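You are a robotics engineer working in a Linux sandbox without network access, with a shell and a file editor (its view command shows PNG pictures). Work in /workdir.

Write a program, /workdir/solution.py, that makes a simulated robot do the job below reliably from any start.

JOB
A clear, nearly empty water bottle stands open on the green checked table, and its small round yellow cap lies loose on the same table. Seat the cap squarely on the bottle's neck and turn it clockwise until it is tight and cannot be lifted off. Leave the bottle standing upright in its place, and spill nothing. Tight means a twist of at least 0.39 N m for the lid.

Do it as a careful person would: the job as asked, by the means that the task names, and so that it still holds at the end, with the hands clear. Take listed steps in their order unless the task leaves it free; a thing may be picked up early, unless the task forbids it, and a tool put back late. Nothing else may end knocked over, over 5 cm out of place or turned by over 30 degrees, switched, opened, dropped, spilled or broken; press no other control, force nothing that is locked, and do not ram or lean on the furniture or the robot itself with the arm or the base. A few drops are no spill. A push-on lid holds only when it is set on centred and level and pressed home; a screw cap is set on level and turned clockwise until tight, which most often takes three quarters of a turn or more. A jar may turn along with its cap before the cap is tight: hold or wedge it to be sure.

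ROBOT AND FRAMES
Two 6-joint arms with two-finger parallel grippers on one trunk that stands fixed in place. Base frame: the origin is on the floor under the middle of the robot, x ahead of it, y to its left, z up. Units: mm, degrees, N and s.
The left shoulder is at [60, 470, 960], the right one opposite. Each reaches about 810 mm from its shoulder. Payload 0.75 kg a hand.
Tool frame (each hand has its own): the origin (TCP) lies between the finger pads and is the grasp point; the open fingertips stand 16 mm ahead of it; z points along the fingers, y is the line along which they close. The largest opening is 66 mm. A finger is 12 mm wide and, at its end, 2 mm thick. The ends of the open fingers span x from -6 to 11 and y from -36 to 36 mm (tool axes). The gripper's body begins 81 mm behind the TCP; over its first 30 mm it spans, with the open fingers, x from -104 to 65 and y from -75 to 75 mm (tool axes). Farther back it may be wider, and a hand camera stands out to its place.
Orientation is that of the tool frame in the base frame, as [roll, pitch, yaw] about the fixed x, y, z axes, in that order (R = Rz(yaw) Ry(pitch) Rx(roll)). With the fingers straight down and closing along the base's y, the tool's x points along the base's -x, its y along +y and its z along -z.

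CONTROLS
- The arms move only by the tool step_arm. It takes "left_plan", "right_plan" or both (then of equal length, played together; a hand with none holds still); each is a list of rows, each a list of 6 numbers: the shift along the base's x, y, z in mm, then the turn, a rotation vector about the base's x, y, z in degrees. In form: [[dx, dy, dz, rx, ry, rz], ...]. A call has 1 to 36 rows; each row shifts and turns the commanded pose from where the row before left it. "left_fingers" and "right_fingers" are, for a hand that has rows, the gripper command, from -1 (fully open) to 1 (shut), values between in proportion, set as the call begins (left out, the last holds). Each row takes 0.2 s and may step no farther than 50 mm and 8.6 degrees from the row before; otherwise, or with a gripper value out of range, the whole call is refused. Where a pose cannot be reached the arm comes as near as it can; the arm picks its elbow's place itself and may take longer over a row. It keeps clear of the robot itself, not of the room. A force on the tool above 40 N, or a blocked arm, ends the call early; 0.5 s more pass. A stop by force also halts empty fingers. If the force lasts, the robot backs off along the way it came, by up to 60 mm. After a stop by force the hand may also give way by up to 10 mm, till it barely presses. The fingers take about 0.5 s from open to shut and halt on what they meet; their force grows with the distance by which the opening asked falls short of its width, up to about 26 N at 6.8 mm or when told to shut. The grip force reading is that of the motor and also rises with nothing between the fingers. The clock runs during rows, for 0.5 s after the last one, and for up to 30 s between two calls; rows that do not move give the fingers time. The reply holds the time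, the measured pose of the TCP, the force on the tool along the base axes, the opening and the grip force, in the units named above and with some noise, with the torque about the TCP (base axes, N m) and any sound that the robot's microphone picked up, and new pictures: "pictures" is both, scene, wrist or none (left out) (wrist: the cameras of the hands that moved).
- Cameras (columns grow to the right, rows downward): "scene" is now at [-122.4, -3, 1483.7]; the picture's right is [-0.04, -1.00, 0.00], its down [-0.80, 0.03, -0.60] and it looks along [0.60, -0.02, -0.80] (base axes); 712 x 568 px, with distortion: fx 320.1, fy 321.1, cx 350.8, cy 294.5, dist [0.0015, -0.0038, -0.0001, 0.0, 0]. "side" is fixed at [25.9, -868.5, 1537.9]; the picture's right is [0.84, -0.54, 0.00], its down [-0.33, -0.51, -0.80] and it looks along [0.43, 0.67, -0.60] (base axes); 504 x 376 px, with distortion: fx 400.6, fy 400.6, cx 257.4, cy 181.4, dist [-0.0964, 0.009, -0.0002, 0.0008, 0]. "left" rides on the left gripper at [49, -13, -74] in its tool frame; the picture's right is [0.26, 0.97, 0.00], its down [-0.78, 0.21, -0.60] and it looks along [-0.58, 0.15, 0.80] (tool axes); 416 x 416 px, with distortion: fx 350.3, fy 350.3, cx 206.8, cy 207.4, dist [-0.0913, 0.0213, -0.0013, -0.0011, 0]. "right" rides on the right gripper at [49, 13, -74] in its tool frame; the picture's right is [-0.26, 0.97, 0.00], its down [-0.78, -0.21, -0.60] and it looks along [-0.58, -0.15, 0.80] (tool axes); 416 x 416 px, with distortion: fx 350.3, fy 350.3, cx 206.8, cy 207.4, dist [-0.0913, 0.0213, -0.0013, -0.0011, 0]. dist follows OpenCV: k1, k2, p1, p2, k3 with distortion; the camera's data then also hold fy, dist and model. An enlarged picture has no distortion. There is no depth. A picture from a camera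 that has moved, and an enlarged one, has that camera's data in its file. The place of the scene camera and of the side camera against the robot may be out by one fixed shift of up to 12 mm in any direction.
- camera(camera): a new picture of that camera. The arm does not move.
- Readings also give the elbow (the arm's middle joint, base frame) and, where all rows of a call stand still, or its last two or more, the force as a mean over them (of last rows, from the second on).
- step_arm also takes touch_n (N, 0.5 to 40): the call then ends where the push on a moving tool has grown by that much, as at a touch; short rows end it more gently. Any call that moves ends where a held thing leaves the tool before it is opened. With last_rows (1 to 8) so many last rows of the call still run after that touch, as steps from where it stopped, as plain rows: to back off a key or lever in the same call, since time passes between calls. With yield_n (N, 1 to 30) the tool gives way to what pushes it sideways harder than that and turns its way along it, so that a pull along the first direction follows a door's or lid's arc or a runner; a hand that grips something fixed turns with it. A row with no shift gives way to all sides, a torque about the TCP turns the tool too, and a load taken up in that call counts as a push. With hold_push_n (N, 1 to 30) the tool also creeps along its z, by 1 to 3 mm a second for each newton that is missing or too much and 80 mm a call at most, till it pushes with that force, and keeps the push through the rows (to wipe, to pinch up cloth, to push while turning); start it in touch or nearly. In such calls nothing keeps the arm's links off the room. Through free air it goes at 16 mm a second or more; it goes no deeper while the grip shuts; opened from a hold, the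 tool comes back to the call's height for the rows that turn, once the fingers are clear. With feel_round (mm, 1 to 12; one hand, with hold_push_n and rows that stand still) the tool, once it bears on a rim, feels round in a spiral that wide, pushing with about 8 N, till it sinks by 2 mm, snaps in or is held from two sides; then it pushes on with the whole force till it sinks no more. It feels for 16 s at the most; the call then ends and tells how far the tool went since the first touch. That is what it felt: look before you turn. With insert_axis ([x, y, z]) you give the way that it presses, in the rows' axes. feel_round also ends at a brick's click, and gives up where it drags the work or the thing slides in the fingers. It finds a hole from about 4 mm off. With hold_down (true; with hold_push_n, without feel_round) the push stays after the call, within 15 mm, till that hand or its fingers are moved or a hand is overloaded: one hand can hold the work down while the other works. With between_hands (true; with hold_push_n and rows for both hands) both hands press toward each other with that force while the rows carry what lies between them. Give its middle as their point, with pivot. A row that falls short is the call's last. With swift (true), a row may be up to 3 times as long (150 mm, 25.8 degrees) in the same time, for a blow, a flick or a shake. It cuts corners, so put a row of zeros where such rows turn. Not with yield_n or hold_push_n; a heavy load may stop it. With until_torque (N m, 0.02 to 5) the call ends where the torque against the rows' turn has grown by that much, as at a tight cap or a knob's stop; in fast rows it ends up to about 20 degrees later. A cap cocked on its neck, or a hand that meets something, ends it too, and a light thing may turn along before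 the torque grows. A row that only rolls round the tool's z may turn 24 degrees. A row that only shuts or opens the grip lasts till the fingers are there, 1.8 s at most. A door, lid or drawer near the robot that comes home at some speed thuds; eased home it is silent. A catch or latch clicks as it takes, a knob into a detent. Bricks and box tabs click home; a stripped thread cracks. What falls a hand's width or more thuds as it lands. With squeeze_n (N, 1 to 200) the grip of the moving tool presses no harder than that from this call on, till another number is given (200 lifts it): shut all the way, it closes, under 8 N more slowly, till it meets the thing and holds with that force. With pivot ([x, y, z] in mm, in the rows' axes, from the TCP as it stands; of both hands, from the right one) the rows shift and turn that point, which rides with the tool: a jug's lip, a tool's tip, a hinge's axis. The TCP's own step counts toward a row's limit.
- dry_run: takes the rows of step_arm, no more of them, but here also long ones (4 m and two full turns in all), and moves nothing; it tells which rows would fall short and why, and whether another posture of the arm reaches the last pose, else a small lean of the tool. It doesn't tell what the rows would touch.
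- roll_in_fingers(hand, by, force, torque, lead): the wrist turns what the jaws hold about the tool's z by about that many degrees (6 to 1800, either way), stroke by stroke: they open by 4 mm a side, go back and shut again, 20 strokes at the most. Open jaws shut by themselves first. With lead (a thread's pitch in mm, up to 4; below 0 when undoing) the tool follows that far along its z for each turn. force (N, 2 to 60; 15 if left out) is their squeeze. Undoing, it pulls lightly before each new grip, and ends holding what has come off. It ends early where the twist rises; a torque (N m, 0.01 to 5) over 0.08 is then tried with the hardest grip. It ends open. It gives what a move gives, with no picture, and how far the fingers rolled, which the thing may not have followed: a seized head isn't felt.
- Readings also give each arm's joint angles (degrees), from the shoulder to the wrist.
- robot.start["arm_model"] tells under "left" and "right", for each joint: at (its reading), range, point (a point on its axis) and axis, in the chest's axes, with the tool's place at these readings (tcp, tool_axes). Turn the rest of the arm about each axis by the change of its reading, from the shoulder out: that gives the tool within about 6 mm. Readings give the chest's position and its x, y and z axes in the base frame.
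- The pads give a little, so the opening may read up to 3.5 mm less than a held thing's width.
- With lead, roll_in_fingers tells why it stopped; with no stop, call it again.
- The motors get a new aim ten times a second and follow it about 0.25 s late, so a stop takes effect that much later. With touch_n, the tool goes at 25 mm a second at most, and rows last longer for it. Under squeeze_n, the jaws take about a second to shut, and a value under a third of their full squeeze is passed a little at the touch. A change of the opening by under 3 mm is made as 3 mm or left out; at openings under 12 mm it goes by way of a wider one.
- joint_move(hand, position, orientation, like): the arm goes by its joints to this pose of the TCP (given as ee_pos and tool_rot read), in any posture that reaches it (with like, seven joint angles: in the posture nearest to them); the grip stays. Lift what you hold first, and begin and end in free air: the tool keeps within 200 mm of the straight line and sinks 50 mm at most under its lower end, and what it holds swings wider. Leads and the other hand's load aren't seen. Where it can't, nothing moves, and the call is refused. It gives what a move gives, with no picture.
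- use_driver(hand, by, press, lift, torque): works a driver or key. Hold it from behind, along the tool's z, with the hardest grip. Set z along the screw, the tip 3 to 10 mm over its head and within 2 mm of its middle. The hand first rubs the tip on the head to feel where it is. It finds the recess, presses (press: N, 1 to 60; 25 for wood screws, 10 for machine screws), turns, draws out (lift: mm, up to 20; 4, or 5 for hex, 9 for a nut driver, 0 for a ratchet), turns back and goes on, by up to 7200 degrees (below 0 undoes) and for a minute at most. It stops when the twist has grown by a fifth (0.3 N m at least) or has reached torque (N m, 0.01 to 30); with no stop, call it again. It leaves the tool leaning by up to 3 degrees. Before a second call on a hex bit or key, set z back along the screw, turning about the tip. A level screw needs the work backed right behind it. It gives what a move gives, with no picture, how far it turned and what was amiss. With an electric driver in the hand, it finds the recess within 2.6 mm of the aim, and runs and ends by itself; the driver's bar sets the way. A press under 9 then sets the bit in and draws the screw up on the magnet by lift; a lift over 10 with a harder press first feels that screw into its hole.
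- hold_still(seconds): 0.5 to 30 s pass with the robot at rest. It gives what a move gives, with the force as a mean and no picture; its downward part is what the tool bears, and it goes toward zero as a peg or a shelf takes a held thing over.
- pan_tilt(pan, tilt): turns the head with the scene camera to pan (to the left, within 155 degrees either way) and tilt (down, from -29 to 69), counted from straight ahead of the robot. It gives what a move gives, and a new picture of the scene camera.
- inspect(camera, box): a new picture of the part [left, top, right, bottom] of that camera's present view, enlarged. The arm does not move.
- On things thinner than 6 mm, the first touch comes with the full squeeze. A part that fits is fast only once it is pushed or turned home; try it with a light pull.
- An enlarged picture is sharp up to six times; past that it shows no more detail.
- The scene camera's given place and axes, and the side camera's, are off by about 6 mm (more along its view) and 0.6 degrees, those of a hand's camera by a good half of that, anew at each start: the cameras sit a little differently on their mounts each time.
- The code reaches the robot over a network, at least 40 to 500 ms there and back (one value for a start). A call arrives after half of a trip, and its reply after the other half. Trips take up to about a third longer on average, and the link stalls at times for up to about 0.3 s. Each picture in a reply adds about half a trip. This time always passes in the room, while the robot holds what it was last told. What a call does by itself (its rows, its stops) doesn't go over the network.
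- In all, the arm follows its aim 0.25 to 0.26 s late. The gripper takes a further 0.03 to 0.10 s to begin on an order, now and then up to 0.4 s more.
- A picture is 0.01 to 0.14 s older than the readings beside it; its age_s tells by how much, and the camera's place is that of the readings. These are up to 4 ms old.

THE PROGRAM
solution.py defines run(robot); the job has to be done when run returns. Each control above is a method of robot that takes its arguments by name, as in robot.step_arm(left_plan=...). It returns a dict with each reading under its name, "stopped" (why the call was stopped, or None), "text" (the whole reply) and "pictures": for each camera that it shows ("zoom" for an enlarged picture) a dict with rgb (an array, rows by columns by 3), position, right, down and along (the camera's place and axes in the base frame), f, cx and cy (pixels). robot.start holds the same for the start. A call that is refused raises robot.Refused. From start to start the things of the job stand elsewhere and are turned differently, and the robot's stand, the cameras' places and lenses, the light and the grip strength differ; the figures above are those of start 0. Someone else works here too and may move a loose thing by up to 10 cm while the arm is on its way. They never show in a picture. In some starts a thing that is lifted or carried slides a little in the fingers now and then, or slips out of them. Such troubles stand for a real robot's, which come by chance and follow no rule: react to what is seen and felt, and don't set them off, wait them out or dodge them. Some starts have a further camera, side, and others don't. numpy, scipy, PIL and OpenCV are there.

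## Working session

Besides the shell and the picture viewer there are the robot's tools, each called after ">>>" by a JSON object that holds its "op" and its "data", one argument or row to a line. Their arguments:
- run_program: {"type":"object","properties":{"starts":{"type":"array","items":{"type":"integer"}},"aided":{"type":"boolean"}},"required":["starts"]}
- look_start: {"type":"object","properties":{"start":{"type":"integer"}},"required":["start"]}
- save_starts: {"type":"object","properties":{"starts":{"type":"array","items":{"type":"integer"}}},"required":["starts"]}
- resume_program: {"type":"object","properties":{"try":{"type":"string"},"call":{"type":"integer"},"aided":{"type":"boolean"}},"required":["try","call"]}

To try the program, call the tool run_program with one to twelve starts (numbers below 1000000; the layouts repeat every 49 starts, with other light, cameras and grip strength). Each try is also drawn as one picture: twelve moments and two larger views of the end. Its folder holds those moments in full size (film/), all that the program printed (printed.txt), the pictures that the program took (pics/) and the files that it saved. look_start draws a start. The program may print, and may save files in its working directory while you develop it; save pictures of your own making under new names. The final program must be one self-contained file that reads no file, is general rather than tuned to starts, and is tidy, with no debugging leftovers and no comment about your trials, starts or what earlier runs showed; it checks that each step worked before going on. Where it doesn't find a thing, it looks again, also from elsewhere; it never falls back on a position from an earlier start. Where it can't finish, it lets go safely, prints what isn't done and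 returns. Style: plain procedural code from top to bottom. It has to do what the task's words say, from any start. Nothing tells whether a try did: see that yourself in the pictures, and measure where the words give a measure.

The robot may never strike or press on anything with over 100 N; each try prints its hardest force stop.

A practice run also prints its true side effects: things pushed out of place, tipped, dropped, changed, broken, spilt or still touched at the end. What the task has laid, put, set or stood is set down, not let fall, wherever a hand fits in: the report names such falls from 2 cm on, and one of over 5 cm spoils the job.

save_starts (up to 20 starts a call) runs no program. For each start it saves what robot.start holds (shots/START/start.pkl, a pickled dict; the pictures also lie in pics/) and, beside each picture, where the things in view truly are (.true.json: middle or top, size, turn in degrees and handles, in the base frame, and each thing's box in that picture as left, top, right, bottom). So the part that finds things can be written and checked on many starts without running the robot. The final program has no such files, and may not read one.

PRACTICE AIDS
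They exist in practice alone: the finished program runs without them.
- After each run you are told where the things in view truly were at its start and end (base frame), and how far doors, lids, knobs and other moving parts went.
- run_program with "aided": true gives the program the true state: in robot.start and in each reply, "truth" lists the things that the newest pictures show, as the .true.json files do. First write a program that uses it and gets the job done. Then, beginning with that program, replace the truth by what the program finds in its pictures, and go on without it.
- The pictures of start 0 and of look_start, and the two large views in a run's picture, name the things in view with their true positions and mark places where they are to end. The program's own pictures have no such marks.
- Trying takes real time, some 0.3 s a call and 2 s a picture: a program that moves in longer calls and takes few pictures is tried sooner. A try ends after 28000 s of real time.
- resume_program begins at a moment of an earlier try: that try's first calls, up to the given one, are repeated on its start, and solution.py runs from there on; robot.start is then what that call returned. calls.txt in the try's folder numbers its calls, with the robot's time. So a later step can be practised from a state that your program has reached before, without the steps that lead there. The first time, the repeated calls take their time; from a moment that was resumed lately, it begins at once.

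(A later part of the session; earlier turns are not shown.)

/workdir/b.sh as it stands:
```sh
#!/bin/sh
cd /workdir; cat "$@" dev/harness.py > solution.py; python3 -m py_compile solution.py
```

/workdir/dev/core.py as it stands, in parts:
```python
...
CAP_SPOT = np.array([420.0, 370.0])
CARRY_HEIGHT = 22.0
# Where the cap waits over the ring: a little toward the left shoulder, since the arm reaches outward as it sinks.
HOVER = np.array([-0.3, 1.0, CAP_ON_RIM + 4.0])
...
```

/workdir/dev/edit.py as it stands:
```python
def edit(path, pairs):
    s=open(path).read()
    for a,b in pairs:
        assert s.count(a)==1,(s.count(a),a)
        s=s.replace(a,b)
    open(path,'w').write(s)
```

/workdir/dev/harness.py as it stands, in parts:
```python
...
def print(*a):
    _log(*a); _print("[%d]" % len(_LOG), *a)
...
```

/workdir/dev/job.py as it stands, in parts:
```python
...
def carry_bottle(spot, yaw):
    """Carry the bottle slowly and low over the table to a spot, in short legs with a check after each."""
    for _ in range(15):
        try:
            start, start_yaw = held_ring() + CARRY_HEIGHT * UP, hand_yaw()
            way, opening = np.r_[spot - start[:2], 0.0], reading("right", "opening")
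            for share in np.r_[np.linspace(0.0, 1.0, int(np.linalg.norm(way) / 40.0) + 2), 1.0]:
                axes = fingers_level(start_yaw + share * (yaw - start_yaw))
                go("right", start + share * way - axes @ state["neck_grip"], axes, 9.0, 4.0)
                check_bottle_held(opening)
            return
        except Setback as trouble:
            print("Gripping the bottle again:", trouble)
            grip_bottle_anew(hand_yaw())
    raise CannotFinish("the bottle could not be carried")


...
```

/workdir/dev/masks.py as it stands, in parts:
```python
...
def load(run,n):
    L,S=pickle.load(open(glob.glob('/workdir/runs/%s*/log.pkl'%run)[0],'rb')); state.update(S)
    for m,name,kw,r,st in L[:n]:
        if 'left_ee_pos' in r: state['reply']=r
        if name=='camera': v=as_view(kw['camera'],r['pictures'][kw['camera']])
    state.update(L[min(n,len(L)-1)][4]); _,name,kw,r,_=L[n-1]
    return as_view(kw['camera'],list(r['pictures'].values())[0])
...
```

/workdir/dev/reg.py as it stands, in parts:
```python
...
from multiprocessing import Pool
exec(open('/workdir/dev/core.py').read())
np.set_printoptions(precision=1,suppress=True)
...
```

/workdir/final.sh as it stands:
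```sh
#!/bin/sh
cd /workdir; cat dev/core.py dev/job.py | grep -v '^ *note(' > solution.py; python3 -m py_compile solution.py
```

>>> {"op": "run_program", "data": {
  "starts": [949992,737409,590352,491118,408679,298422,401723,141257,932124,491884,853089,804757]
}}

```text
start 949992: the program ran to its end; ended at 351 s after 277 calls; force stops 0; side effects: none; picture: runs/042_start949992/film.png
truly, at the start (base frame, mm): water bottle middle [418.0, -13.0, 856.0], turned -148.0 degrees; lid middle [400.0, 100.0, 756.0], turned -90.0 degrees; pen button middle [487.0, -117.0, 755.0], slid to -0.0 (shut 0.0, open 5.0); ballpoint pen middle [554.0, -98.0, 755.0], turned -73.0 degrees
truly, at the end (base frame, mm): water bottle middle [418.0, -5.0, 856.0], turned -150.0 degrees; notebook leaf middle [604.0, -372.0, 750.0], its own corners [[511.0, -307.0, 750.0], [511.0, -437.0, 750.0], [696.0, -437.0, 752.0], [696.0, -307.0, 752.0]], 100% lying open; lid middle [418.0, -5.0, 960.0], turned 44.0 degrees; packing tape roll middle [577.0, 502.0, 776.0], turned -38.0 degrees; pen button middle [487.0, -117.0, 755.0], slid to -0.0 (shut 0.0, open 5.0); packing tape roll middle [594.0, 371.0, 776.0], turned -34.0 degrees; tape dispenser middle [609.0, 483.0, 783.0], turned -38.0 degrees; tape dispenser middle [627.0, 354.0, 783.0], turned -34.0 degrees; dispenser roller middle [638.0, 438.0, 780.0], turned to 0.0 degrees (shut 0.0, open 360.0)
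truly, parts that move: pen button slides from 0 (shut) to 5 (open) mm: -0 at the start, -0 to -0 on the way, -0 at the end; dispenser roller turns from 0 (shut) to 360 (open) degrees: 0 at the start, 0 to 0 on the way, 0 at the end; printer power button slides from 0 (shut) to 2 (open) mm: -0 at the start, -0 to -0 on the way, -0 at the end; printer test button slides from 0 (shut) to 2 (open) mm: -0 at the start, -0 to -0 on the way, -0 at the end; printer feed button slides from 0 (shut) to 2 (open) mm: -0 at the start, -0 to -0 on the way, -0 at the end; lid release button slides from 0 (shut) to 3 (open) mm: -0 at the start, -0 to -0 on the way, -0 at the end; printer lid turns from 0 (shut) to 112 (open) degrees: 0.3 at the start, 0.3 to 0.3 on the way, 0.3 at the end; dispenser roller turns from 0 (shut) to 360 (open) degrees: 0 at the start, 0 to 0 on the way, 0 at the end
The cap is tight, with 0.58 N m.
The bottle stands in its place, within 9 mm.

start 737409: the program ran to its end; ended at 514 s after 320 calls; force stops 0; side effects: none; picture: runs/042_start737409/film.png
truly, at the start (base frame, mm): water bottle middle [415.0, 55.0, 856.0], turned -92.0 degrees; lid middle [400.0, 150.0, 756.0], turned -90.0 degrees; pen button middle [487.0, -67.0, 755.0], slid to -0.0 (shut 0.0, open 5.0); full paper roll middle [618.0, 183.0, 778.0], turned 60.0 degrees; ballpoint pen middle [554.0, -48.0, 755.0], turned -73.0 degrees; packing tape roll middle [594.0, 421.0, 776.0], turned -34.0 degrees; tape dispenser middle [627.0, 404.0, 783.0], turned -34.0 degrees; printer feed button middle [648.0, 63.0, 796.0], slid to -0.0 (shut 0.0, open 2.0); printer test button middle [651.0, 45.0, 796.0], slid to -0.0 (shut 0.0, open 2.0); dispenser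 roller middle [659.0, 362.0, 780.0], turned to 0.0 degrees (shut 0.0, open 360.0)
truly, at the end (base frame, mm): water bottle middle [413.0, 45.0, 856.0], turned -90.0 degrees; notebook leaf middle [604.0, -322.0, 750.0], its own corners [[511.0, -257.0, 750.0], [511.0, -387.0, 750.0], [696.0, -387.0, 752.0], [696.0, -257.0, 752.0]], 100% lying open; lid middle [413.0, 45.0, 960.0], turned 55.0 degrees; packing tape roll middle [594.0, 421.0, 776.0], turned -34.0 degrees; packing tape roll middle [577.0, 552.0, 776.0], turned -38.0 degrees; tape dispenser middle [627.0, 404.0, 783.0], turned -34.0 degrees; tape dispenser middle [609.0, 533.0, 783.0], turned -38.0 degrees
truly, parts that move: pen button slides from 0 (shut) to 5 (open) mm: -0 at the start, -0 to -0 on the way, -0 at the end; printer feed button slides from 0 (shut) to 2 (open) mm: -0 at the start, -0 to -0 on the way, -0 at the end; printer test button slides from 0 (shut) to 2 (open) mm: -0 at the start, -0 to -0 on the way, -0 at the end; dispenser roller turns from 0 (shut) to 360 (open) degrees: 0 at the start, 0 to 0 on the way, 0 at the end; printer power button slides from 0 (shut) to 2 (open) mm: -0 at the start, -0 to -0 on the way, -0 at the end; lid release button slides from 0 (shut) to 3 (open) mm: -0 at the start, -0 to -0 on the way, -0 at the end; printer lid turns from 0 (shut) to 112 (open) degrees: 0.3 at the start, 0.3 to 0.3 on the way, 0.3 at the end; dispenser roller turns from 0 (shut) to 360 (open) degrees: 0 at the start, 0 to 0 on the way, 0 at the end
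Taking the bottle again: the thing before the right hand is not where it was
The cap is tight, with 0.59 N m.
The bottle stands in its place, within 12 mm.

start 590352: the program ran to its end; ended at 505 s after 416 calls; force stops 0; side effects: none; picture: runs/042_start590352/film.png
truly, at the start (base frame, mm): water bottle middle [586.0, 13.0, 856.0], turned -172.0 degrees; lid middle [500.0, 100.0, 756.0], turned -90.0 degrees; pen button middle [587.0, -117.0, 755.0], slid to -0.0 (shut 0.0, open 5.0)
truly, at the end (base frame, mm): water bottle middle [589.0, 15.0, 856.0], turned -180.0 degrees
truly, parts that move: pen button slides from 0 (shut) to 5 (open) mm: -0 at the start, -0 to -0 on the way, -0 at the end; printer power button slides from 0 (shut) to 2 (open) mm: -0 at the start, -0 to -0 on the way, -0 at the end; printer test button slides from 0 (shut) to 2 (open) mm: -0 at the start, -0 to -0 on the way, -0 at the end; printer feed button slides from 0 (shut) to 2 (open) mm: -0 at the start, -0 to -0 on the way, -0 at the end; printer lid turns from 0 (shut) to 112 (open) degrees: 0.3 at the start, 0.3 to 0.3 on the way, 0.3 at the end; lid release button slides from 0 (shut) to 3 (open) mm: -0 at the start, -0 to -0 on the way, -0 at the end; dispenser roller turns from 0 (shut) to 360 (open) degrees: 0 at the start, 0 to 0 on the way, 0 at the end; dispenser roller turns from 0 (shut) to 360 (open) degrees: 0 at the start, 0 to 0 on the way, 0 at the end
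Gripping the bottle again: the bottle has slid in the fingers
Gripping the bottle again: the bottle has slid in the fingers
Gripping the bottle again: the bottle has slid in the fingers
The cap is tight, with 0.62 N m.
Gripping the bottle again: the bottle has slid in the fingers
The bottle stands in its place, within 4 mm.

start 491118: the program ran to its end; ended at 407 s after 298 calls; force stops 0; side effects: none; picture: runs/042_start491118/film.png
truly, at the start (base frame, mm): water bottle middle [559.0, 98.0, 856.0], turned -136.0 degrees; lid middle [450.0, 150.0, 756.0], turned -90.0 degrees; pen button middle [537.0, -67.0, 755.0], slid to -0.0 (shut 0.0, open 5.0); ballpoint pen middle [604.0, -48.0, 755.0], turned -73.0 degrees
truly, at the end (base frame, mm): water bottle middle [559.0, 96.0, 856.0], turned -134.0 degrees; lid middle [559.0, 96.0, 960.0], turned 39.0 degrees; notebook leaf middle [654.0, -322.0, 750.0], its own corners [[561.0, -257.0, 750.0], [561.0, -387.0, 750.0], [746.0, -387.0, 752.0], [746.0, -257.0, 752.0]], 100% lying open
truly, parts that move: pen button slides from 0 (shut) to 5 (open) mm: -0 at the start, -0 to -0 on the way, -0 at the end; printer power button slides from 0 (shut) to 2 (open) mm: -0 at the start, -0 to -0 on the way, -0 at the end; printer test button slides from 0 (shut) to 2 (open) mm: -0 at the start, -0 to -0 on the way, -0 at the end; printer feed button slides from 0 (shut) to 2 (open) mm: -0 at the start, -0 to -0 on the way, -0 at the end; printer lid turns from 0 (shut) to 112 (open) degrees: 0.3 at the start, 0.3 to 0.3 on the way, 0.3 at the end; lid release button slides from 0 (shut) to 3 (open) mm: -0 at the start, -0 to -0 on the way, -0 at the end; dispenser roller turns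 from 0 (shut) to 360 (open) degrees: 0 at the start, 0 to 0 on the way, 0 at the end; dispenser roller turns from 0 (shut) to 360 (open) degrees: 0 at the start, 0 to 0 on the way, 0 at the end
The cap is tight, with 0.56 N m.
The bottle stands in its place, within 2 mm.

start 408679: the program ran to its end; ended at 470 s after 301 calls; force stops 0; side effects: none; picture: runs/042_start408679/film.png
truly, at the start (base frame, mm): water bottle middle [553.0, -45.0, 856.0], turned 119.0 degrees; lid middle [400.0, 50.0, 756.0], turned -90.0 degrees; pen button middle [487.0, -167.0, 755.0], slid to -0.0 (shut 0.0, open 5.0); ballpoint pen middle [554.0, -148.0, 755.0], turned -73.0 degrees
truly, at the end (base frame, mm): water bottle middle [559.0, -40.0, 856.0], turned 118.0 degrees; notebook leaf middle [604.0, -421.0, 750.0], its own corners [[512.0, -357.0, 750.0], [512.0, -487.0, 750.0], [696.0, -486.0, 752.0], [696.0, -356.0, 752.0]], 100% lying open; lid middle [559.0, -40.0, 960.0], turned 58.0 degrees; packing tape roll middle [577.0, 452.0, 776.0], turned -38.0 degrees; pen button middle [487.0, -167.0, 755.0], slid to -0.0 (shut 0.0, open 5.0); tape dispenser middle [609.0, 433.0, 783.0], turned -38.0 degrees; packing tape roll middle [594.0, 321.0, 776.0], turned -34.0 degrees; ballpoint pen middle [554.0, -148.0, 755.0], turned -73.0 degrees
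truly, parts that move: pen button slides from 0 (shut) to 5 (open) mm: -0 at the start, -0 to -0 on the way, -0 at the end; dispenser roller turns from 0 (shut) to 360 (open) degrees: 0 at the start, 0 to 0 on the way, 0 at the end; printer power button slides from 0 (shut) to 2 (open) mm: -0 at the start, -0 to -0 on the way, -0 at the end; printer test button slides from 0 (shut) to 2 (open) mm: -0 at the start, -0 to -0 on the way, -0 at the end; printer feed button slides from 0 (shut) to 2 (open) mm: -0 at the start, -0 to -0 on the way, -0 at the end; printer lid turns from 0 (shut) to 112 (open) degrees: 0.3 at the start, 0.3 to 0.3 on the way, 0.3 at the end; lid release button slides from 0 (shut) to 3 (open) mm: -0 at the start, -0 to -0 on the way, -0 at the end; dispenser roller turns from 0 (shut) to 360 (open) degrees: 0 at the start, 0 to 0 on the way, 0 at the end
The cap is tight, with 0.59 N m.
The bottle stands in its place, within 8 mm.

start 298422: the program ran to its end; ended at 507 s after 316 calls; force stops 0; side effects: none; picture: runs/042_start298422/film.png
truly, at the start (base frame, mm): water bottle middle [440.0, -99.0, 856.0], turned -165.0 degrees; lid middle [450.0, 150.0, 756.0], turned -90.0 degrees
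truly, at the end (base frame, mm): water bottle middle [436.0, -98.0, 856.0], turned -176.0 degrees; lid middle [436.0, -98.0, 960.0], turned 54.0 degrees; notebook leaf middle [654.0, -321.0, 750.0], its own corners [[562.0, -257.0, 750.0], [562.0, -387.0, 750.0], [746.0, -386.0, 752.0], [746.0, -256.0, 752.0]], 100% lying open
truly, parts that move: pen button slides from 0 (shut) to 5 (open) mm: -0 at the start, -0 to -0 on the way, -0 at the end; printer power button slides from 0 (shut) to 2 (open) mm: -0 at the start, -0 to -0 on the way, -0 at the end; printer test button slides from 0 (shut) to 2 (open) mm: -0 at the start, -0 to -0 on the way, -0 at the end; printer lid turns from 0 (shut) to 112 (open) degrees: 0.3 at the start, 0.3 to 0.3 on the way, 0.3 at the end; lid release button slides from 0 (shut) to 3 (open) mm: -0 at the start, -0 to -0 on the way, -0 at the end; printer feed button slides from 0 (shut) to 2 (open) mm: -0 at the start, -0 to -0 on the way, -0 at the end; dispenser roller turns from 0 (shut) to 360 (open) degrees: 0 at the start, 0 to 0 on the way, 0 at the end; dispenser roller turns from 0 (shut) to 360 (open) degrees: 0 at the start, 0 to 0 on the way, 0 at the end
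Gripping the bottle again: the bottle has slid in the fingers
Gripping the bottle again: the bottle has slid in the fingers
Gripping the bottle again: the bottle has slid in the fingers
The cap is tight, with 0.53 N m.
The bottle stands in its place, within 5 mm.

start 401723: the program ran to its end; ended at 601 s after 444 calls; force stops 0; side effects: none; picture: runs/042_start401723/film.png
truly, at the start (base frame, mm): water bottle middle [477.0, -77.0, 856.0], turned -81.0 degrees; lid middle [450.0, 50.0, 756.0], turned -90.0 degrees; pen button middle [537.0, -167.0, 755.0], slid to -0.0 (shut 0.0, open 5.0)
truly, at the end (base frame, mm): water bottle middle [479.0, -80.0, 856.0], turned -100.0 degrees; lid middle [479.0, -80.0, 960.0], turned 37.0 degrees; notebook leaf middle [654.0, -422.0, 750.0], its own corners [[561.0, -357.0, 750.0], [561.0, -487.0, 750.0], [746.0, -487.0, 752.0], [746.0, -357.0, 752.0]], 100% lying open; pen button middle [537.0, -167.0, 755.0], slid to -0.0 (shut 0.0, open 5.0); packing tape roll middle [627.0, 452.0, 776.0], turned -38.0 degrees
truly, parts that move: pen button slides from 0 (shut) to 5 (open) mm: -0 at the start, -0 to -0 on the way, -0 at the end; printer power button slides from 0 (shut) to 2 (open) mm: -0 at the start, -0 to -0 on the way, -0 at the end; printer test button slides from 0 (shut) to 2 (open) mm: -0 at the start, -0 to -0 on the way, -0 at the end; printer feed button slides from 0 (shut) to 2 (open) mm: -0 at the start, -0 to -0 on the way, -0 at the end; printer lid turns from 0 (shut) to 112 (open) degrees: 0.3 at the start, 0.3 to 0.3 on the way, 0.3 at the end; lid release button slides from 0 (shut) to 3 (open) mm: -0 at the start, -0 to -0 on the way, -0 at the end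; dispenser roller turns from 0 (shut) to 360 (open) degrees: 0 at the start, 0 to 0 on the way, 0 at the end; dispenser roller turns from 0 (shut) to 360 (open) degrees: 0 at the start, 0 to 0 on the way, 0 at the end
Gripping the bottle again: the bottle has slid in the fingers
Gripping the bottle again: the bottle has slid in the fingers
Gripping the bottle again: the bottle has slid in the fingers
Gripping the bottle again: the bottle has slid in the fingers
Taking the bottle again: the thing before the right hand is not where it was
The cap is tight, with 0.58 N m.
Gripping the bottle again: the bottle has slid in the fingers
The bottle stands in its place, within 3 mm.

start 141257: the program ran to its end; ended at 411 s after 330 calls; force stops 0; side effects: none; picture: runs/042_start141257/film.png
truly, at the start (base frame, mm): water bottle middle [391.0, 28.0, 856.0], turned 131.0 degrees; pen button middle [537.0, -67.0, 755.0], slid to -0.0 (shut 0.0, open 5.0); lid middle [450.0, 150.0, 756.0], turned -90.0 degrees; ballpoint pen middle [604.0, -48.0, 755.0], turned -73.0 degrees
truly, at the end (base frame, mm): water bottle middle [391.0, 27.0, 856.0], turned 125.0 degrees; lid middle [391.0, 27.0, 960.0], turned 49.0 degrees; notebook leaf middle [654.0, -322.0, 750.0], its own corners [[561.0, -257.0, 750.0], [561.0, -387.0, 750.0], [746.0, -387.0, 752.0], [746.0, -257.0, 752.0]], 100% lying open
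truly, parts that move: pen button slides from 0 (shut) to 5 (open) mm: -0 at the start, -0 to -0 on the way, -0 at the end; printer power button slides from 0 (shut) to 2 (open) mm: -0 at the start, -0 to -0 on the way, -0 at the end; printer test button slides from 0 (shut) to 2 (open) mm: -0 at the start, -0 to -0 on the way, -0 at the end; printer feed button slides from 0 (shut) to 2 (open) mm: -0 at the start, -0 to -0 on the way, -0 at the end; lid release button slides from 0 (shut) to 3 (open) mm: -0 at the start, -0 to -0 on the way, -0 at the end; printer lid turns from 0 (shut) to 112 (open) degrees: 0.3 at the start, 0.3 to 0.3 on the way, 0.3 at the end; dispenser roller turns from 0 (shut) to 360 (open) degrees: 0 at the start, 0 to 0 on the way, 0 at the end; dispenser roller turns from 0 (shut) to 360 (open) degrees: 0 at the start, 0 to 0 on the way, 0 at the end
The cap is tight, with 0.54 N m.
Gripping the bottle again: the bottle has slid in the fingers
The bottle stands in its place, within 2 mm.

start 932124: the program ran to its end; ended at 350 s after 248 calls; force stops 0; side effects: none; picture: runs/042_start932124/film.png
truly, at the start (base frame, mm): water bottle middle [353.0, -103.0, 856.0], turned 37.0 degrees; lid middle [450.0, 100.0, 756.0], turned -90.0 degrees; pen button middle [537.0, -117.0, 755.0], slid to -0.0 (shut 0.0, open 5.0)
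truly, at the end (base frame, mm): water bottle middle [356.0, -100.0, 856.0], turned 38.0 degrees; lid middle [356.0, -100.0, 960.0], turned 73.0 degrees; notebook leaf middle [654.0, -372.0, 750.0], its own corners [[561.0, -307.0, 750.0], [561.0, -437.0, 750.0], [746.0, -437.0, 752.0], [746.0, -307.0, 752.0]], 100% lying open
truly, parts that move: pen button slides from 0 (shut) to 5 (open) mm: -0 at the start, -0 to -0 on the way, -0 at the end; printer lid turns from 0 (shut) to 112 (open) degrees: 0.3 at the start, 0.3 to 0.3 on the way, 0.3 at the end; printer power button slides from 0 (shut) to 2 (open) mm: -0 at the start, -0 to -0 on the way, -0 at the end; printer test button slides from 0 (shut) to 2 (open) mm: -0 at the start, -0 to -0 on the way, -0 at the end; printer feed button slides from 0 (shut) to 2 (open) mm: -0 at the start, -0 to -0 on the way, -0 at the end; lid release button slides from 0 (shut) to 3 (open) mm: -0 at the start, -0 to -0 on the way, -0 at the end; dispenser roller turns from 0 (shut) to 360 (open) degrees: 0 at the start, 0 to 0 on the way, 0 at the end; dispenser roller turns from 0 (shut) to 360 (open) degrees: 0 at the start, 0 to 0 on the way, 0 at the end
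The cap is tight, with 0.59 N m.
The bottle stands in its place, within 5 mm.

start 491884: the program ran to its end; ended at 594 s after 389 calls; force stops 0; side effects: none; picture: runs/042_start491884/film.png
truly, at the start (base frame, mm): water bottle middle [393.0, -57.0, 856.0], turned 4.0 degrees; lid middle [400.0, 150.0, 756.0], turned -90.0 degrees; full paper roll middle [618.0, 183.0, 778.0], turned 60.0 degrees; ballpoint pen middle [554.0, -48.0, 755.0], turned -73.0 degrees; printer feed button middle [648.0, 63.0, 796.0], slid to -0.0 (shut 0.0, open 2.0)
truly, at the end (base frame, mm): water bottle middle [397.0, -55.0, 856.0], turned 9.0 degrees; lid middle [397.0, -55.0, 960.0], turned 57.0 degrees; notebook leaf middle [604.0, -322.0, 750.0], its own corners [[511.0, -257.0, 750.0], [511.0, -387.0, 750.0], [696.0, -387.0, 752.0], [696.0, -257.0, 752.0]], 100% lying open; packing tape roll middle [594.0, 421.0, 776.0], turned -34.0 degrees; packing tape roll middle [577.0, 552.0, 776.0], turned -38.0 degrees; tape dispenser middle [627.0, 404.0, 783.0], turned -34.0 degrees; tape dispenser middle [609.0, 533.0, 783.0], turned -38.0 degrees
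truly, parts that move: printer feed button slides from 0 (shut) to 2 (open) mm: -0 at the start, -0 to -0 on the way, -0 at the end; printer power button slides from 0 (shut) to 2 (open) mm: -0 at the start, -0 to -0 on the way, -0 at the end; printer test button slides from 0 (shut) to 2 (open) mm: -0 at the start, -0 to -0 on the way, -0 at the end; pen button slides from 0 (shut) to 5 (open) mm: -0 at the start, -0 to -0 on the way, -0 at the end; printer lid turns from 0 (shut) to 112 (open) degrees: 0.3 at the start, 0.3 to 0.3 on the way, 0.3 at the end; lid release button slides from 0 (shut) to 3 (open) mm: -0 at the start, -0 to -0 on the way, -0 at the end; dispenser roller turns from 0 (shut) to 360 (open) degrees: 0 at the start, 0 to 0 on the way, 0 at the end; dispenser roller turns from 0 (shut) to 360 (open) degrees: 0 at the start, 0 to 0 on the way, 0 at the end
The cap is tight, with 0.60 N m.
Gripping the bottle again: the bottle has slid in the fingers
Gripping the bottle again: the bottle has slid in the fingers
Gripping the bottle again: the bottle has slid in the fingers
Gripping the bottle again: the bottle has slid in the fingers
Taking the bottle again: the thing before the right hand is not where it was
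The bottle stands in its place, within 5 mm.

start 853089: the program ran to its end; ended at 367 s after 297 calls; force stops 0; side effects: none; picture: runs/042_start853089/film.png
truly, at the start (base frame, mm): water bottle middle [364.0, -197.0, 856.0], turned 128.0 degrees; lid middle [400.0, 50.0, 756.0], turned -90.0 degrees; full paper roll middle [618.0, 83.0, 778.0], turned 60.0 degrees; ballpoint pen middle [554.0, -148.0, 755.0], turned -73.0 degrees
truly, at the end (base frame, mm): water bottle middle [362.0, -204.0, 856.0], turned 135.0 degrees; lid middle [362.0, -204.0, 960.0], turned 71.0 degrees; notebook leaf middle [604.0, -422.0, 750.0], its own corners [[511.0, -357.0, 750.0], [511.0, -487.0, 750.0], [696.0, -487.0, 752.0], [696.0, -357.0, 752.0]], 100% lying open; packing tape roll middle [577.0, 452.0, 776.0], turned -38.0 degrees; pen button middle [487.0, -167.0, 755.0], slid to -0.0 (shut 0.0, open 5.0); tape dispenser middle [609.0, 433.0, 783.0], turned -38.0 degrees; packing tape roll middle [594.0, 321.0, 776.0], turned -34.0 degrees; ballpoint pen middle [554.0, -148.0, 755.0], turned -73.0 degrees; dispenser roller middle [638.0, 388.0, 780.0], turned to 0.0 degrees (shut 0.0, open 360.0)
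truly, parts that move: dispenser roller turns from 0 (shut) to 360 (open) degrees: 0 at the start, 0 to 0 on the way, 0 at the end; pen button slides from 0 (shut) to 5 (open) mm: -0 at the start, -0 to -0 on the way, -0 at the end; printer power button slides from 0 (shut) to 2 (open) mm: -0 at the start, -0 to -0 on the way, -0 at the end; printer test button slides from 0 (shut) to 2 (open) mm: -0 at the start, -0 to -0 on the way, -0 at the end; printer feed button slides from 0 (shut) to 2 (open) mm: -0 at the start, -0 to -0 on the way, -0 at the end; printer lid turns from 0 (shut) to 112 (open) degrees: 0.3 at the start, 0.3 to 0.3 on the way, 0.3 at the end; lid release button slides from 0 (shut) to 3 (open) mm: -0 at the start, -0 to -0 on the way, -0 at the end; dispenser roller turns from 0 (shut) to 360 (open) degrees: 0 at the start, 0 to 0 on the way, 0 at the end
Gripping the bottle again: the bottle has slid in the fingers
The cap is tight, with 0.56 N m.
Gripping the bottle again: the bottle has slid in the fingers
The bottle stands in its place, within 7 mm.

start 804757: the program ran to its end; ended at 484 s after 397 calls; force stops 0; side effects: none; picture: runs/042_start804757/film.png
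truly, at the start (base frame, mm): water bottle middle [412.0, -72.0, 856.0], turned -145.0 degrees; pen button middle [587.0, -167.0, 755.0], slid to -0.0 (shut 0.0, open 5.0); lid middle [500.0, 50.0, 756.0], turned -90.0 degrees
truly, at the end (base frame, mm): water bottle middle [409.0, -68.0, 856.0], turned -144.0 degrees; lid middle [409.0, -68.0, 960.0], turned 21.0 degrees; pen button middle [587.0, -167.0, 755.0], slid to -0.0 (shut 0.0, open 5.0)
truly, parts that move: pen button slides from 0 (shut) to 5 (open) mm: -0 at the start, -0 to -0 on the way, -0 at the end; printer power button slides from 0 (shut) to 2 (open) mm: -0 at the start, -0 to -0 on the way, -0 at the end; printer test button slides from 0 (shut) to 2 (open) mm: -0 at the start, -0 to -0 on the way, -0 at the end; printer feed button slides from 0 (shut) to 2 (open) mm: -0 at the start, -0 to -0 on the way, -0 at the end; printer lid turns from 0 (shut) to 112 (open) degrees: 0.3 at the start, 0.3 to 0.3 on the way, 0.3 at the end; lid release button slides from 0 (shut) to 3 (open) mm: -0 at the start, -0 to -0 on the way, -0 at the end; dispenser roller turns from 0 (shut) to 360 (open) degrees: 0 at the start, 0 to 0 on the way, 0 at the end; dispenser roller turns from 0 (shut) to 360 (open) degrees: 0 at the start, 0 to 0 on the way, 0 at the end
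Gripping the bottle again: the bottle has slid in the fingers
The cap is tight, with 0.55 N m.
Gripping the bottle again: the bottle has slid in the fingers
The bottle stands in its place, within 6 mm.
```

```bash
cd /workdir && cat > dev/lost.py <<'E'
import sys,glob,os,re,cv2,numpy as np
# for a clean run: the last right/zoom pictures before each pan_tilt that follows a let_go
out=[]
for d in sys.argv[1:]:
    d=glob.glob('/workdir/runs/%s*'%d)[0]
    calls=[l.split() for l in open(d+'/calls.txt') if re.match(r'\d',l)]
    pics=sorted(f for f in os.listdir(d+'/pics') if f.endswith('.png') and not f.startswith('000'))
    pics.sort(key=lambda f:int(f.split('_')[0]))
    pc=[c for c in calls if c[3] in('camera','inspect','pan_tilt')]
    assert len(pc)==len(pics),(len(pc),len(pics))
    for i,c in enumerate(pc):
        if c[3]=='pan_tilt' and i>3 and 4<=int(c[0])-int(pc[i-1][0])<=9 and 'zoom' in pics[i-1]:
            j=max(k for k in range(i) if 'zoom' not in pics[k])
            if 'right' in pics[j]:
                print(d[-12:],pc[j],pics[j:i])
                for f in (pics[j],pics[j+1]):
                    im=cv2.convertScaleAbs(cv2.resize(cv2.imread(d+'/pics/'+f),(300,300)),alpha=1.3); cv2.putText(im,d[-6:]+' '+f,(4,16),0,0.5,(0,255,255),1); out.append(im)
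while len(out)%4: out.append(out[0]*0)
cv2.imwrite('/workdir/my/a.png',np.vstack([np.hstack(out[i:i+4]) for i in range(0,len(out),4)]))
E
python3 dev/lost.py 042_start737409 042_start401723 042_start491884
```

```text
_start737409 ['19', '29.3', 's', 'camera'] ['022_right.png', '023_zoom.png']
_start737409 ['55', '79.5', 's', 'camera'] ['065_right.png', '066_zoom.png']
_start737409 ['108', '156.4', 's', 'camera'] ['128_right.png', '129_zoom.png']
_start737409 ['180', '268.0', 's', 'camera'] ['208_right.png', '209_zoom.png']
_start401723 ['29', '34.8', 's', 'camera'] ['033_right.png', '034_zoom.png']
_start401723 ['99', '121.7', 's', 'camera'] ['117_right.png', '118_zoom.png']
_start401723 ['208', '268.8', 's', 'camera'] ['239_right.png', '240_zoom.png']
_start401723 ['278', '352.7', 's', 'camera'] ['313_right.png', '314_zoom.png']
_start491884 ['30', '39.5', 's', 'camera'] ['036_right.png', '037_zoom.png']
_start491884 ['102', '138.6', 's', 'camera'] ['122_right.png', '123_zoom.png']
_start491884 ['307', '474.6', 's', 'camera'] ['347_right.png', '348_zoom.png']
```

View /workdir/my/a.png

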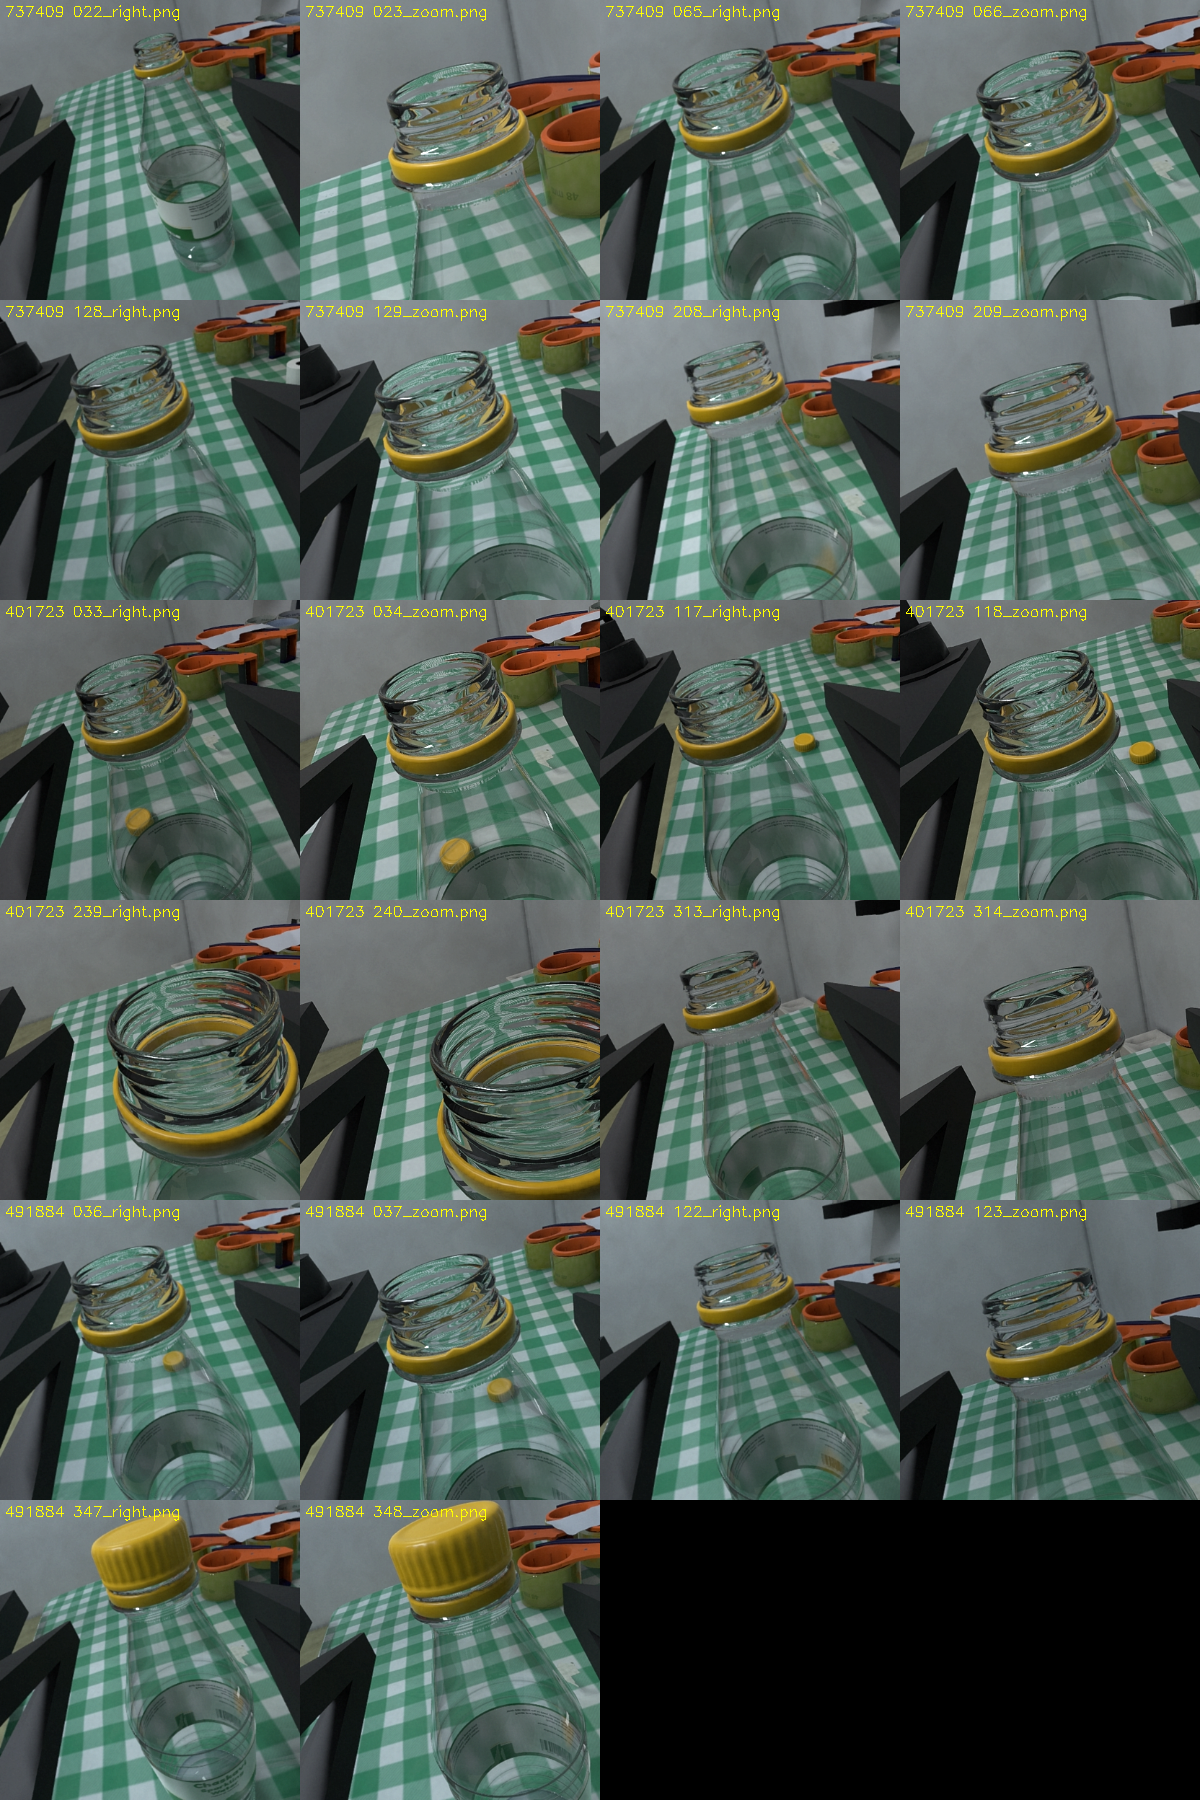

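```bash
cd /workdir && cat > dev/seq.py <<'E'
import sys,glob,os,re,cv2,json,numpy as np
d=glob.glob('/workdir/runs/%s*'%sys.argv[1])[0]; a,b=int(sys.argv[2]),int(sys.argv[3])
calls=[l.split() for l in open(d+'/calls.txt') if re.match(r'\d',l)]
pics=sorted((f for f in os.listdir(d+'/pics') if f.endswith('.png') and not f.startswith('000')),key=lambda f:int(f.split('_')[0]))
pc=[c for c in calls if c[3] in('camera','inspect','pan_tilt')]
out=[]
for c,f in zip(pc,pics):
    if a<=int(c[0])<=b and c[3]=='camera':
        j=json.load(open(d+'/pics/'+f[:-3]+'json')); print(c[:2],f,j['position'],j['along'])
        im=cv2.convertScaleAbs(cv2.resize(cv2.imread(d+'/pics/'+f),(300,300)),alpha=1.3); cv2.putText(im,'call %s %s'%(c[0],f),(4,16),0,0.5,(0,255,255),1); out.append(im)
print(' '.join(c[0]+c[3][0] for c in calls if a<=int(c[0])<=b))
while len(out)%4: out.append(out[0]*0)
cv2.imwrite('/workdir/my/%s.png'%os.environ.get('O','a'),np.vstack([np.hstack(out[i:i+4]) for i in range(0,len(out),4)]))
E
O=t1 python3 dev/seq.py 042_start401723 183 210; O=t2 python3 dev/seq.py 042_start491884 284 308; python3 -c "
import cv2,numpy as np
cv2.imwrite('my/a.png',np.vstack([cv2.imread('my/t1.png'),cv2.imread('my/t2.png')]))"
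```

```text
['183', '232.9'] 211_right.png [420.5, -119.6, 984.1] [-0.0138, 0.8351, -0.5498]
['190', '243.8'] 219_right.png [420.3, -119.8, 1001.0] [-0.0215, 0.8261, -0.5631]
['193', '247.7'] 222_right.png [421.3, -81.5, 1015.5] [0.0155, 0.832, -0.5546]
['208', '268.8'] 239_right.png [423.4, -42.5, 981.6] [0.0417, 0.8306, -0.5553]
183c 184i 185s 186s 187s 188s 189s 190c 191i 192s 193c 194i 195s 196s 197s 198s 199s 200s 201s 202s 203s 204s 205s 206s 207s 208c 209i 210s
['284', '438.6'] 322_right.png [432.3, 52.1, 975.2] [0.0068, 0.811, -0.5851]
['292', '452.8'] 331_right.png [433.0, 52.9, 995.1] [0.0074, 0.8086, -0.5882]
['295', '457.4'] 334_right.png [425.4, 18.1, 1003.7] [-0.0212, 0.8242, -0.5659]
['307', '474.6'] 347_right.png [426.9, 16.8, 978.4] [-0.0407, 0.7878, -0.6145]
284c 285i 286s 287s 288s 289s 290s 291s 292c 293i 294s 295c 296i 297s 298s 299s 300s 301s 302s 303s 304s 305s 306s 307c 308i
```

View /workdir/my/a.png

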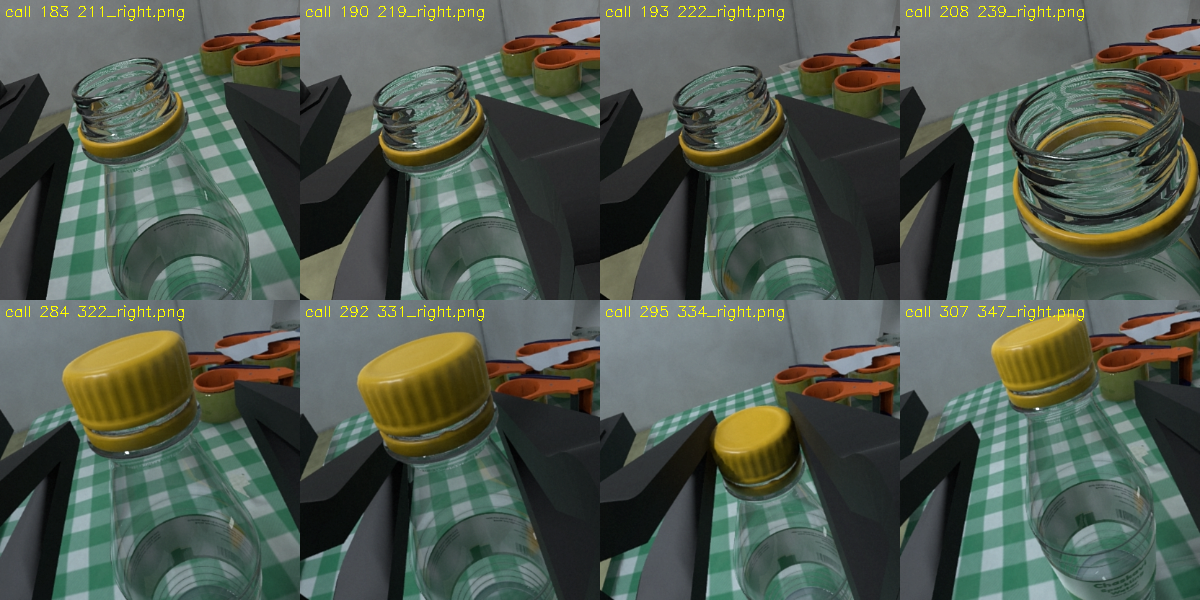

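```bash
cd /workdir && cat > dev/legs.py <<'E'
import pickle,sys,glob,numpy as np
from scipy.spatial.transform import Rotation as R
allh=[]
for d in sorted(sum([glob.glob('/workdir/runs/%s*'%a) for a in sys.argv[1:]],[])):
    L,S=pickle.load(open(d+'/log.pkl','rb')); s=''; base=None; pp=None
    for i,(n,name,kw,r,st) in enumerate(L):
        if name!='step_arm' or 'right_plan' not in kw: continue
        b=[t for t in r.get('truth') or [] if t['name']=='water bottle']
        p=np.array(r['right_ee_pos'])
        if kw.get('right_fingers')==1.0: base=p[2]; s+=' |'
        elif 'right_fingers' in kw: base=None
        elif base is not None and b and 15<r['right_opening']<38:
            mv=np.linalg.norm((p-pp)[:2]); cam=i+1<len(L) and L[i+1][1]=='camera'
            if mv>8 or cam:
                s+=' %d/%d%s'%(p[2]-base,b[0]['centre'][2]-856,'' if cam else '*'); allh.append((p[2]-base,b[0]['centre'][2]-856,b[0]['tilt']))
        pp=p
    print(d[-9:],s[:int(__import__('os').environ.get('W',330))])
a=np.array(allh); q=[0,2,10,50,90,98,100]
print(len(a),'hand rise',np.percentile(a[:,0],q).round(),'bottle',np.percentile(a[:,1],q).round(),'tilt',a[:,2].max())
E
python3 dev/legs.py 041; W=0 python3 dev/legs.py 034 | tail -1
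```

```text
start1063  | 19/19 22/22 24/23 25/25 25/25 | 14/15 24/1* | 18/20 22/23 23/1* | 17/18 22/23 20/21 20/21 18/19 18/19 15/15 15/15 | | | 14/16 24/25 25/27 29/26* | | 9/10 23/24 26/27 30/31 32/33 33/34
_start123  | 12/12 27/26 28/27 31/30 35/34* 24/23 20/20 25/24 25/25 24/23 | | 20/20 19/19 19/20 17/18 15/17 14/16 13/15 12/15 10/13 7/11* 23/27 27/31 | | | 19/20 26/1* | 16/17 21/21 23/22 30/29 26/23 21/14* | | 10/11 21/22 29/1* | | 16/17 27/28 27/28
start1363  | 19/20 31/32 37/38* 26/27 24/22 | 10/12 22/5* | 22/23 27/29 30/31 32/33 33/34 | | 20/21 24/25 23/23 20/11* | 16/17 26/27 22/23 21/22 20/21 20/21 | | | 13/14 34/35 20/21 20/21 20/22 16/19 | 25/26 23/25 23/25 | | | 14/16 35/1* | | | 20/21 26/27 17/18
start1383  | | 19/20 30/31 30/32 33/34 35/33* 33/30 25/23 27/24 30/27 32/29 33/29 | 13/14 24/25 21/22 18/20 18/19 17/18 16/17 16/17 20/21 | | | | 20/21 27/28 28/30 32/33 21/22 21/23 21/23 17/20
1_start17  | 10/9 22/21 28/27 21/19 21/20 20/18 18/17 16/15 17/16 15/14 14/13 | | | 20/20 26/27 29/29 31/31 33/33 36/36* | | | 15/16 23/3* | | 13/14 22/23 27/1 | 15/17 24/25 24/26 24/25
1_start46  | 12/14 21/23 20/22 19/21 17/19 18/20 17/19 16/19 13/16 | | | 18/19 28/29 31/31 31/31 34/33 37/36* 28/27 19/18 25/24 26/24
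art696367  | 15/17 24/2* | | 14/15 24/4* | 15/13 22/20 21/19 | 16/17 20/22 20/14* | 13/14 22/24 20/21 18/19 18/19 16/18 16/18 17/19 | | | 19/20 30/31 29/29 31/32 33/33 35/35* 28/29 17/17 23/23 24/24
_start999  | 13/14 24/25 27/28 29/29 31/31 34/34 35/36* 33/33 23/24 | | | 18/19 22/23 18/19 19/20 17/18 15/16 14/14 11/11 10/9 9/8 22/22 | | | 23/24 27/28 24/20* | | 16/17 26/27 26/27 27/28 29/25* | | 11/12 19/20 22/23 24/25
233 hand rise [ 7. 10. 14. 22. 32. 36. 37.] bottle [ 1.  1. 13. 21. 31. 35. 38.] tilt 4.0
272 hand rise [10. 10. 15. 22. 31. 36. 37.] bottle [ 1.  9. 14. 22. 32. 36. 38.] tilt 5.0
```

```bash
cd /workdir && cat > dev/yaws.py <<'E'
import pickle,sys,glob,numpy as np
from scipy.spatial.transform import Rotation as R
w=lambda a:(a+180)%360-180
for d in sorted(sum([glob.glob('/workdir/runs/%s*'%a) for a in sys.argv[1:]],[])):
    L,S=pickle.load(open(d+'/log.pkl','rb')); s=''; y0=None; last=0; by=None
    for i,(n,name,kw,r,st) in enumerate(L):
        b=[t for t in r.get('truth') or [] if t['name']=='water bottle']
        if b: by=b[0]['yaw']
        if name!='step_arm' or 'right_fingers' not in kw or by is None: continue
        A=st['lean']['right']@R.from_euler('xyz',r['right_tool_rot'],degrees=True).as_matrix(); hy=np.degrees(np.arctan2(A[1,2],A[0,2]))
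        f=kw['right_fingers']
        if abs(f)<1: continue
        if y0 is None:
            if f<1: continue
            y0=by-hy; b0=by
        e=w(by-hy-y0); s+=' %s%+d'%(('S' if r['right_opening']>40 else 'g') if f==1 else 'o',e-last); last=e
    print(d[-9:],'end %+d'%w(by-b0),s)
E
python3 dev/yaws.py 041 034 | cut -c1-220
```

```text
4_start33 end -1  g+0 o+0 g-1 o+0 S+0 o+0 g+0 o+0 o+0 o+0
4_start34 end +2  g+0 o+0 g+0 o+0 g+1 o+0 S+1 o+0 g+0 o+0 o+0 o+20
4_start35 end -2  g+0 o+0 g+0 o+0 g-1 o+0 S+0 o+0 g+0 o-1 o+0 o+5
4_start37 end -1  g+0 o+0 g+0 o+0 S+0 o+0 g+0 o+0 o+0 o+0
4_start38 end -13  g+0 o-3 g+0 o-1 g+0 o-3 g+0 o+0 g+0 o+0 S+0 o-4 g+0 o-1 o+0 o+9
4_start39 end +0  g+0 o+0 g+0 o+0 g+0 o+0 S+0 o+0 g+0 o+0 o+0 o+0
4_start41 end +1  g+0 o+1 g-1 o+0 S+0 o+0 g+0 o+0 o+0 o+10
4_start42 end +0  g+0 o+0 g+0 o+0 g+0 o+0 S+0 o-1 g+0 o+0 o+0 o+0
4_start43 end -2  g+0 o+0 g+0 o+0 g+0 o+2 g+0 o+0 g+0 o+0 S+0 o+0 g+0 o+0 g+0 o+1 g+0 o+0 g-1 o-2 o+0 o+14
4_start44 end -4  g+0 o+0 g+0 o+0 g+0 o-3 g+0 o+0 S+0 o+0 g+0 o-1 o+0 o+0
4_start45 end +1  g+0 o+0 g+0 o+1 g+0 o+0 S+0 o+0 g+0 o+0 o+0 o+0
4_start46 end +3  g+0 o+0 g+0 o+1 g+0 o+0 g+0 o+0 S+0 o+0 g+0 o+0 o+0 o+20
start1063 end +4  g+0 o+3 g+0 o+1 g+0 o+3 g-1 o+0 g+0 o-1 S+0 o-10 g+0 o+5 g+0 o+1 g+0 o+0 o+0 o+18
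_start123 end -3  g+0 o-2 g+0 o-2 g+0 o+0 g+0 o+0 S+0 o+0 g+0 o-1 g+0 o+0 g+0 o+0 g+0 o+0 g+0 o+0 g+0 o+0 o+0 o+0
start1363 end +8  g+0 o+3 g+0 o+0 g+0 o+0 g+0 o-1 g+0 o+2 g+0 o+0 g+0 o+0 S-1 o+0 g+0 o+1 o+0 o-10 g+9 o+0 o+0 o-9 g+10 o+1 g+1 o+0 g+1 o-3 g+0 o+0 g+0 o+1 g+1 o+0 o+0 o-9
start1383 end -9  g+0 o-8 g+0 o+1 g+0 o+0 g+0 o+0 S+0 o-10 g+1 o+6 g+0 o+0 o+0 o-15
1_start17 end -6  g+0 o-4 g+0 o+0 S+0 o-4 g+2 o+0 g+0 o+0 g+0 o+1 g+0 o-2 g+0 o+1 g+0 o+0 g+0 o+0 o+0 o+0
1_start46 end +4  g+0 o+0 g+0 o+0 S+0 o+0 g+0 o+4 o+0 o+19
art696367 end +1  g+0 o-1 g+0 o+0 g+0 o+5 g+0 o-1 g+0 o+0 g+0 o+0 g+0 o+0 S+0 o+0 g+1 o+0 o+0 o+10
_start999 end +1  g+0 o+0 g+0 o+0 g+0 o+0 g+0 o+0 g+0 o+0 S+0 o+0 g+2 o+0 g+0 o-1 g+0 o+0 g+0 o+0 g+0 o+0 o+0 o+0
```

```bash
cd /workdir && cp solution.py dev/final_v2.py && python3 - <<'E'
import sys; sys.path.insert(0,'/workdir/dev')
from edit import edit
edit('dev/core.py',[
('CARRY_HEIGHT = 22.0\n','# How high the bottle is carried, and how far between two checks: a slip must not take the neck out of the fingers.\nCARRY_HEIGHT = 17.0\nCARRY_LEG = 25.0\n'),
])
edit('dev/job.py',[
('int(np.linalg.norm(way) / 40.0) + 2), 1.0]:','int(np.linalg.norm(way) / CARRY_LEG) + 2), 1.0]:'),
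('state["neck_grip"], axes, 9.0, 4.0)','state["neck_grip"], axes, 5.0, 4.0)'),
])
E
./b.sh dev/core.py dev/job.py; sed -n '/^def carry_bottle/,/^def at_work/p' dev/job.py
```

```text
def carry_bottle(spot, yaw):
    """Carry the bottle slowly and low over the table to a spot, in short legs with a check after each."""
    for _ in range(15):
        try:
            start, start_yaw = held_ring() + CARRY_HEIGHT * UP, hand_yaw()
            way, opening = np.r_[spot - start[:2], 0.0], reading("right", "opening")
            for share in np.r_[np.linspace(0.0, 1.0, int(np.linalg.norm(way) / CARRY_LEG) + 2), 1.0]:
                axes = fingers_level(start_yaw + share * (yaw - start_yaw))
                go("right", start + share * way - axes @ state["neck_grip"], axes, 5.0, 4.0)
                check_bottle_held(opening)
            return
        except Setback as trouble:
            print("Gripping the bottle again:", trouble)
            grip_bottle_anew(hand_yaw())
    raise CannotFinish("the bottle could not be carried")


def at_work_spot():
```

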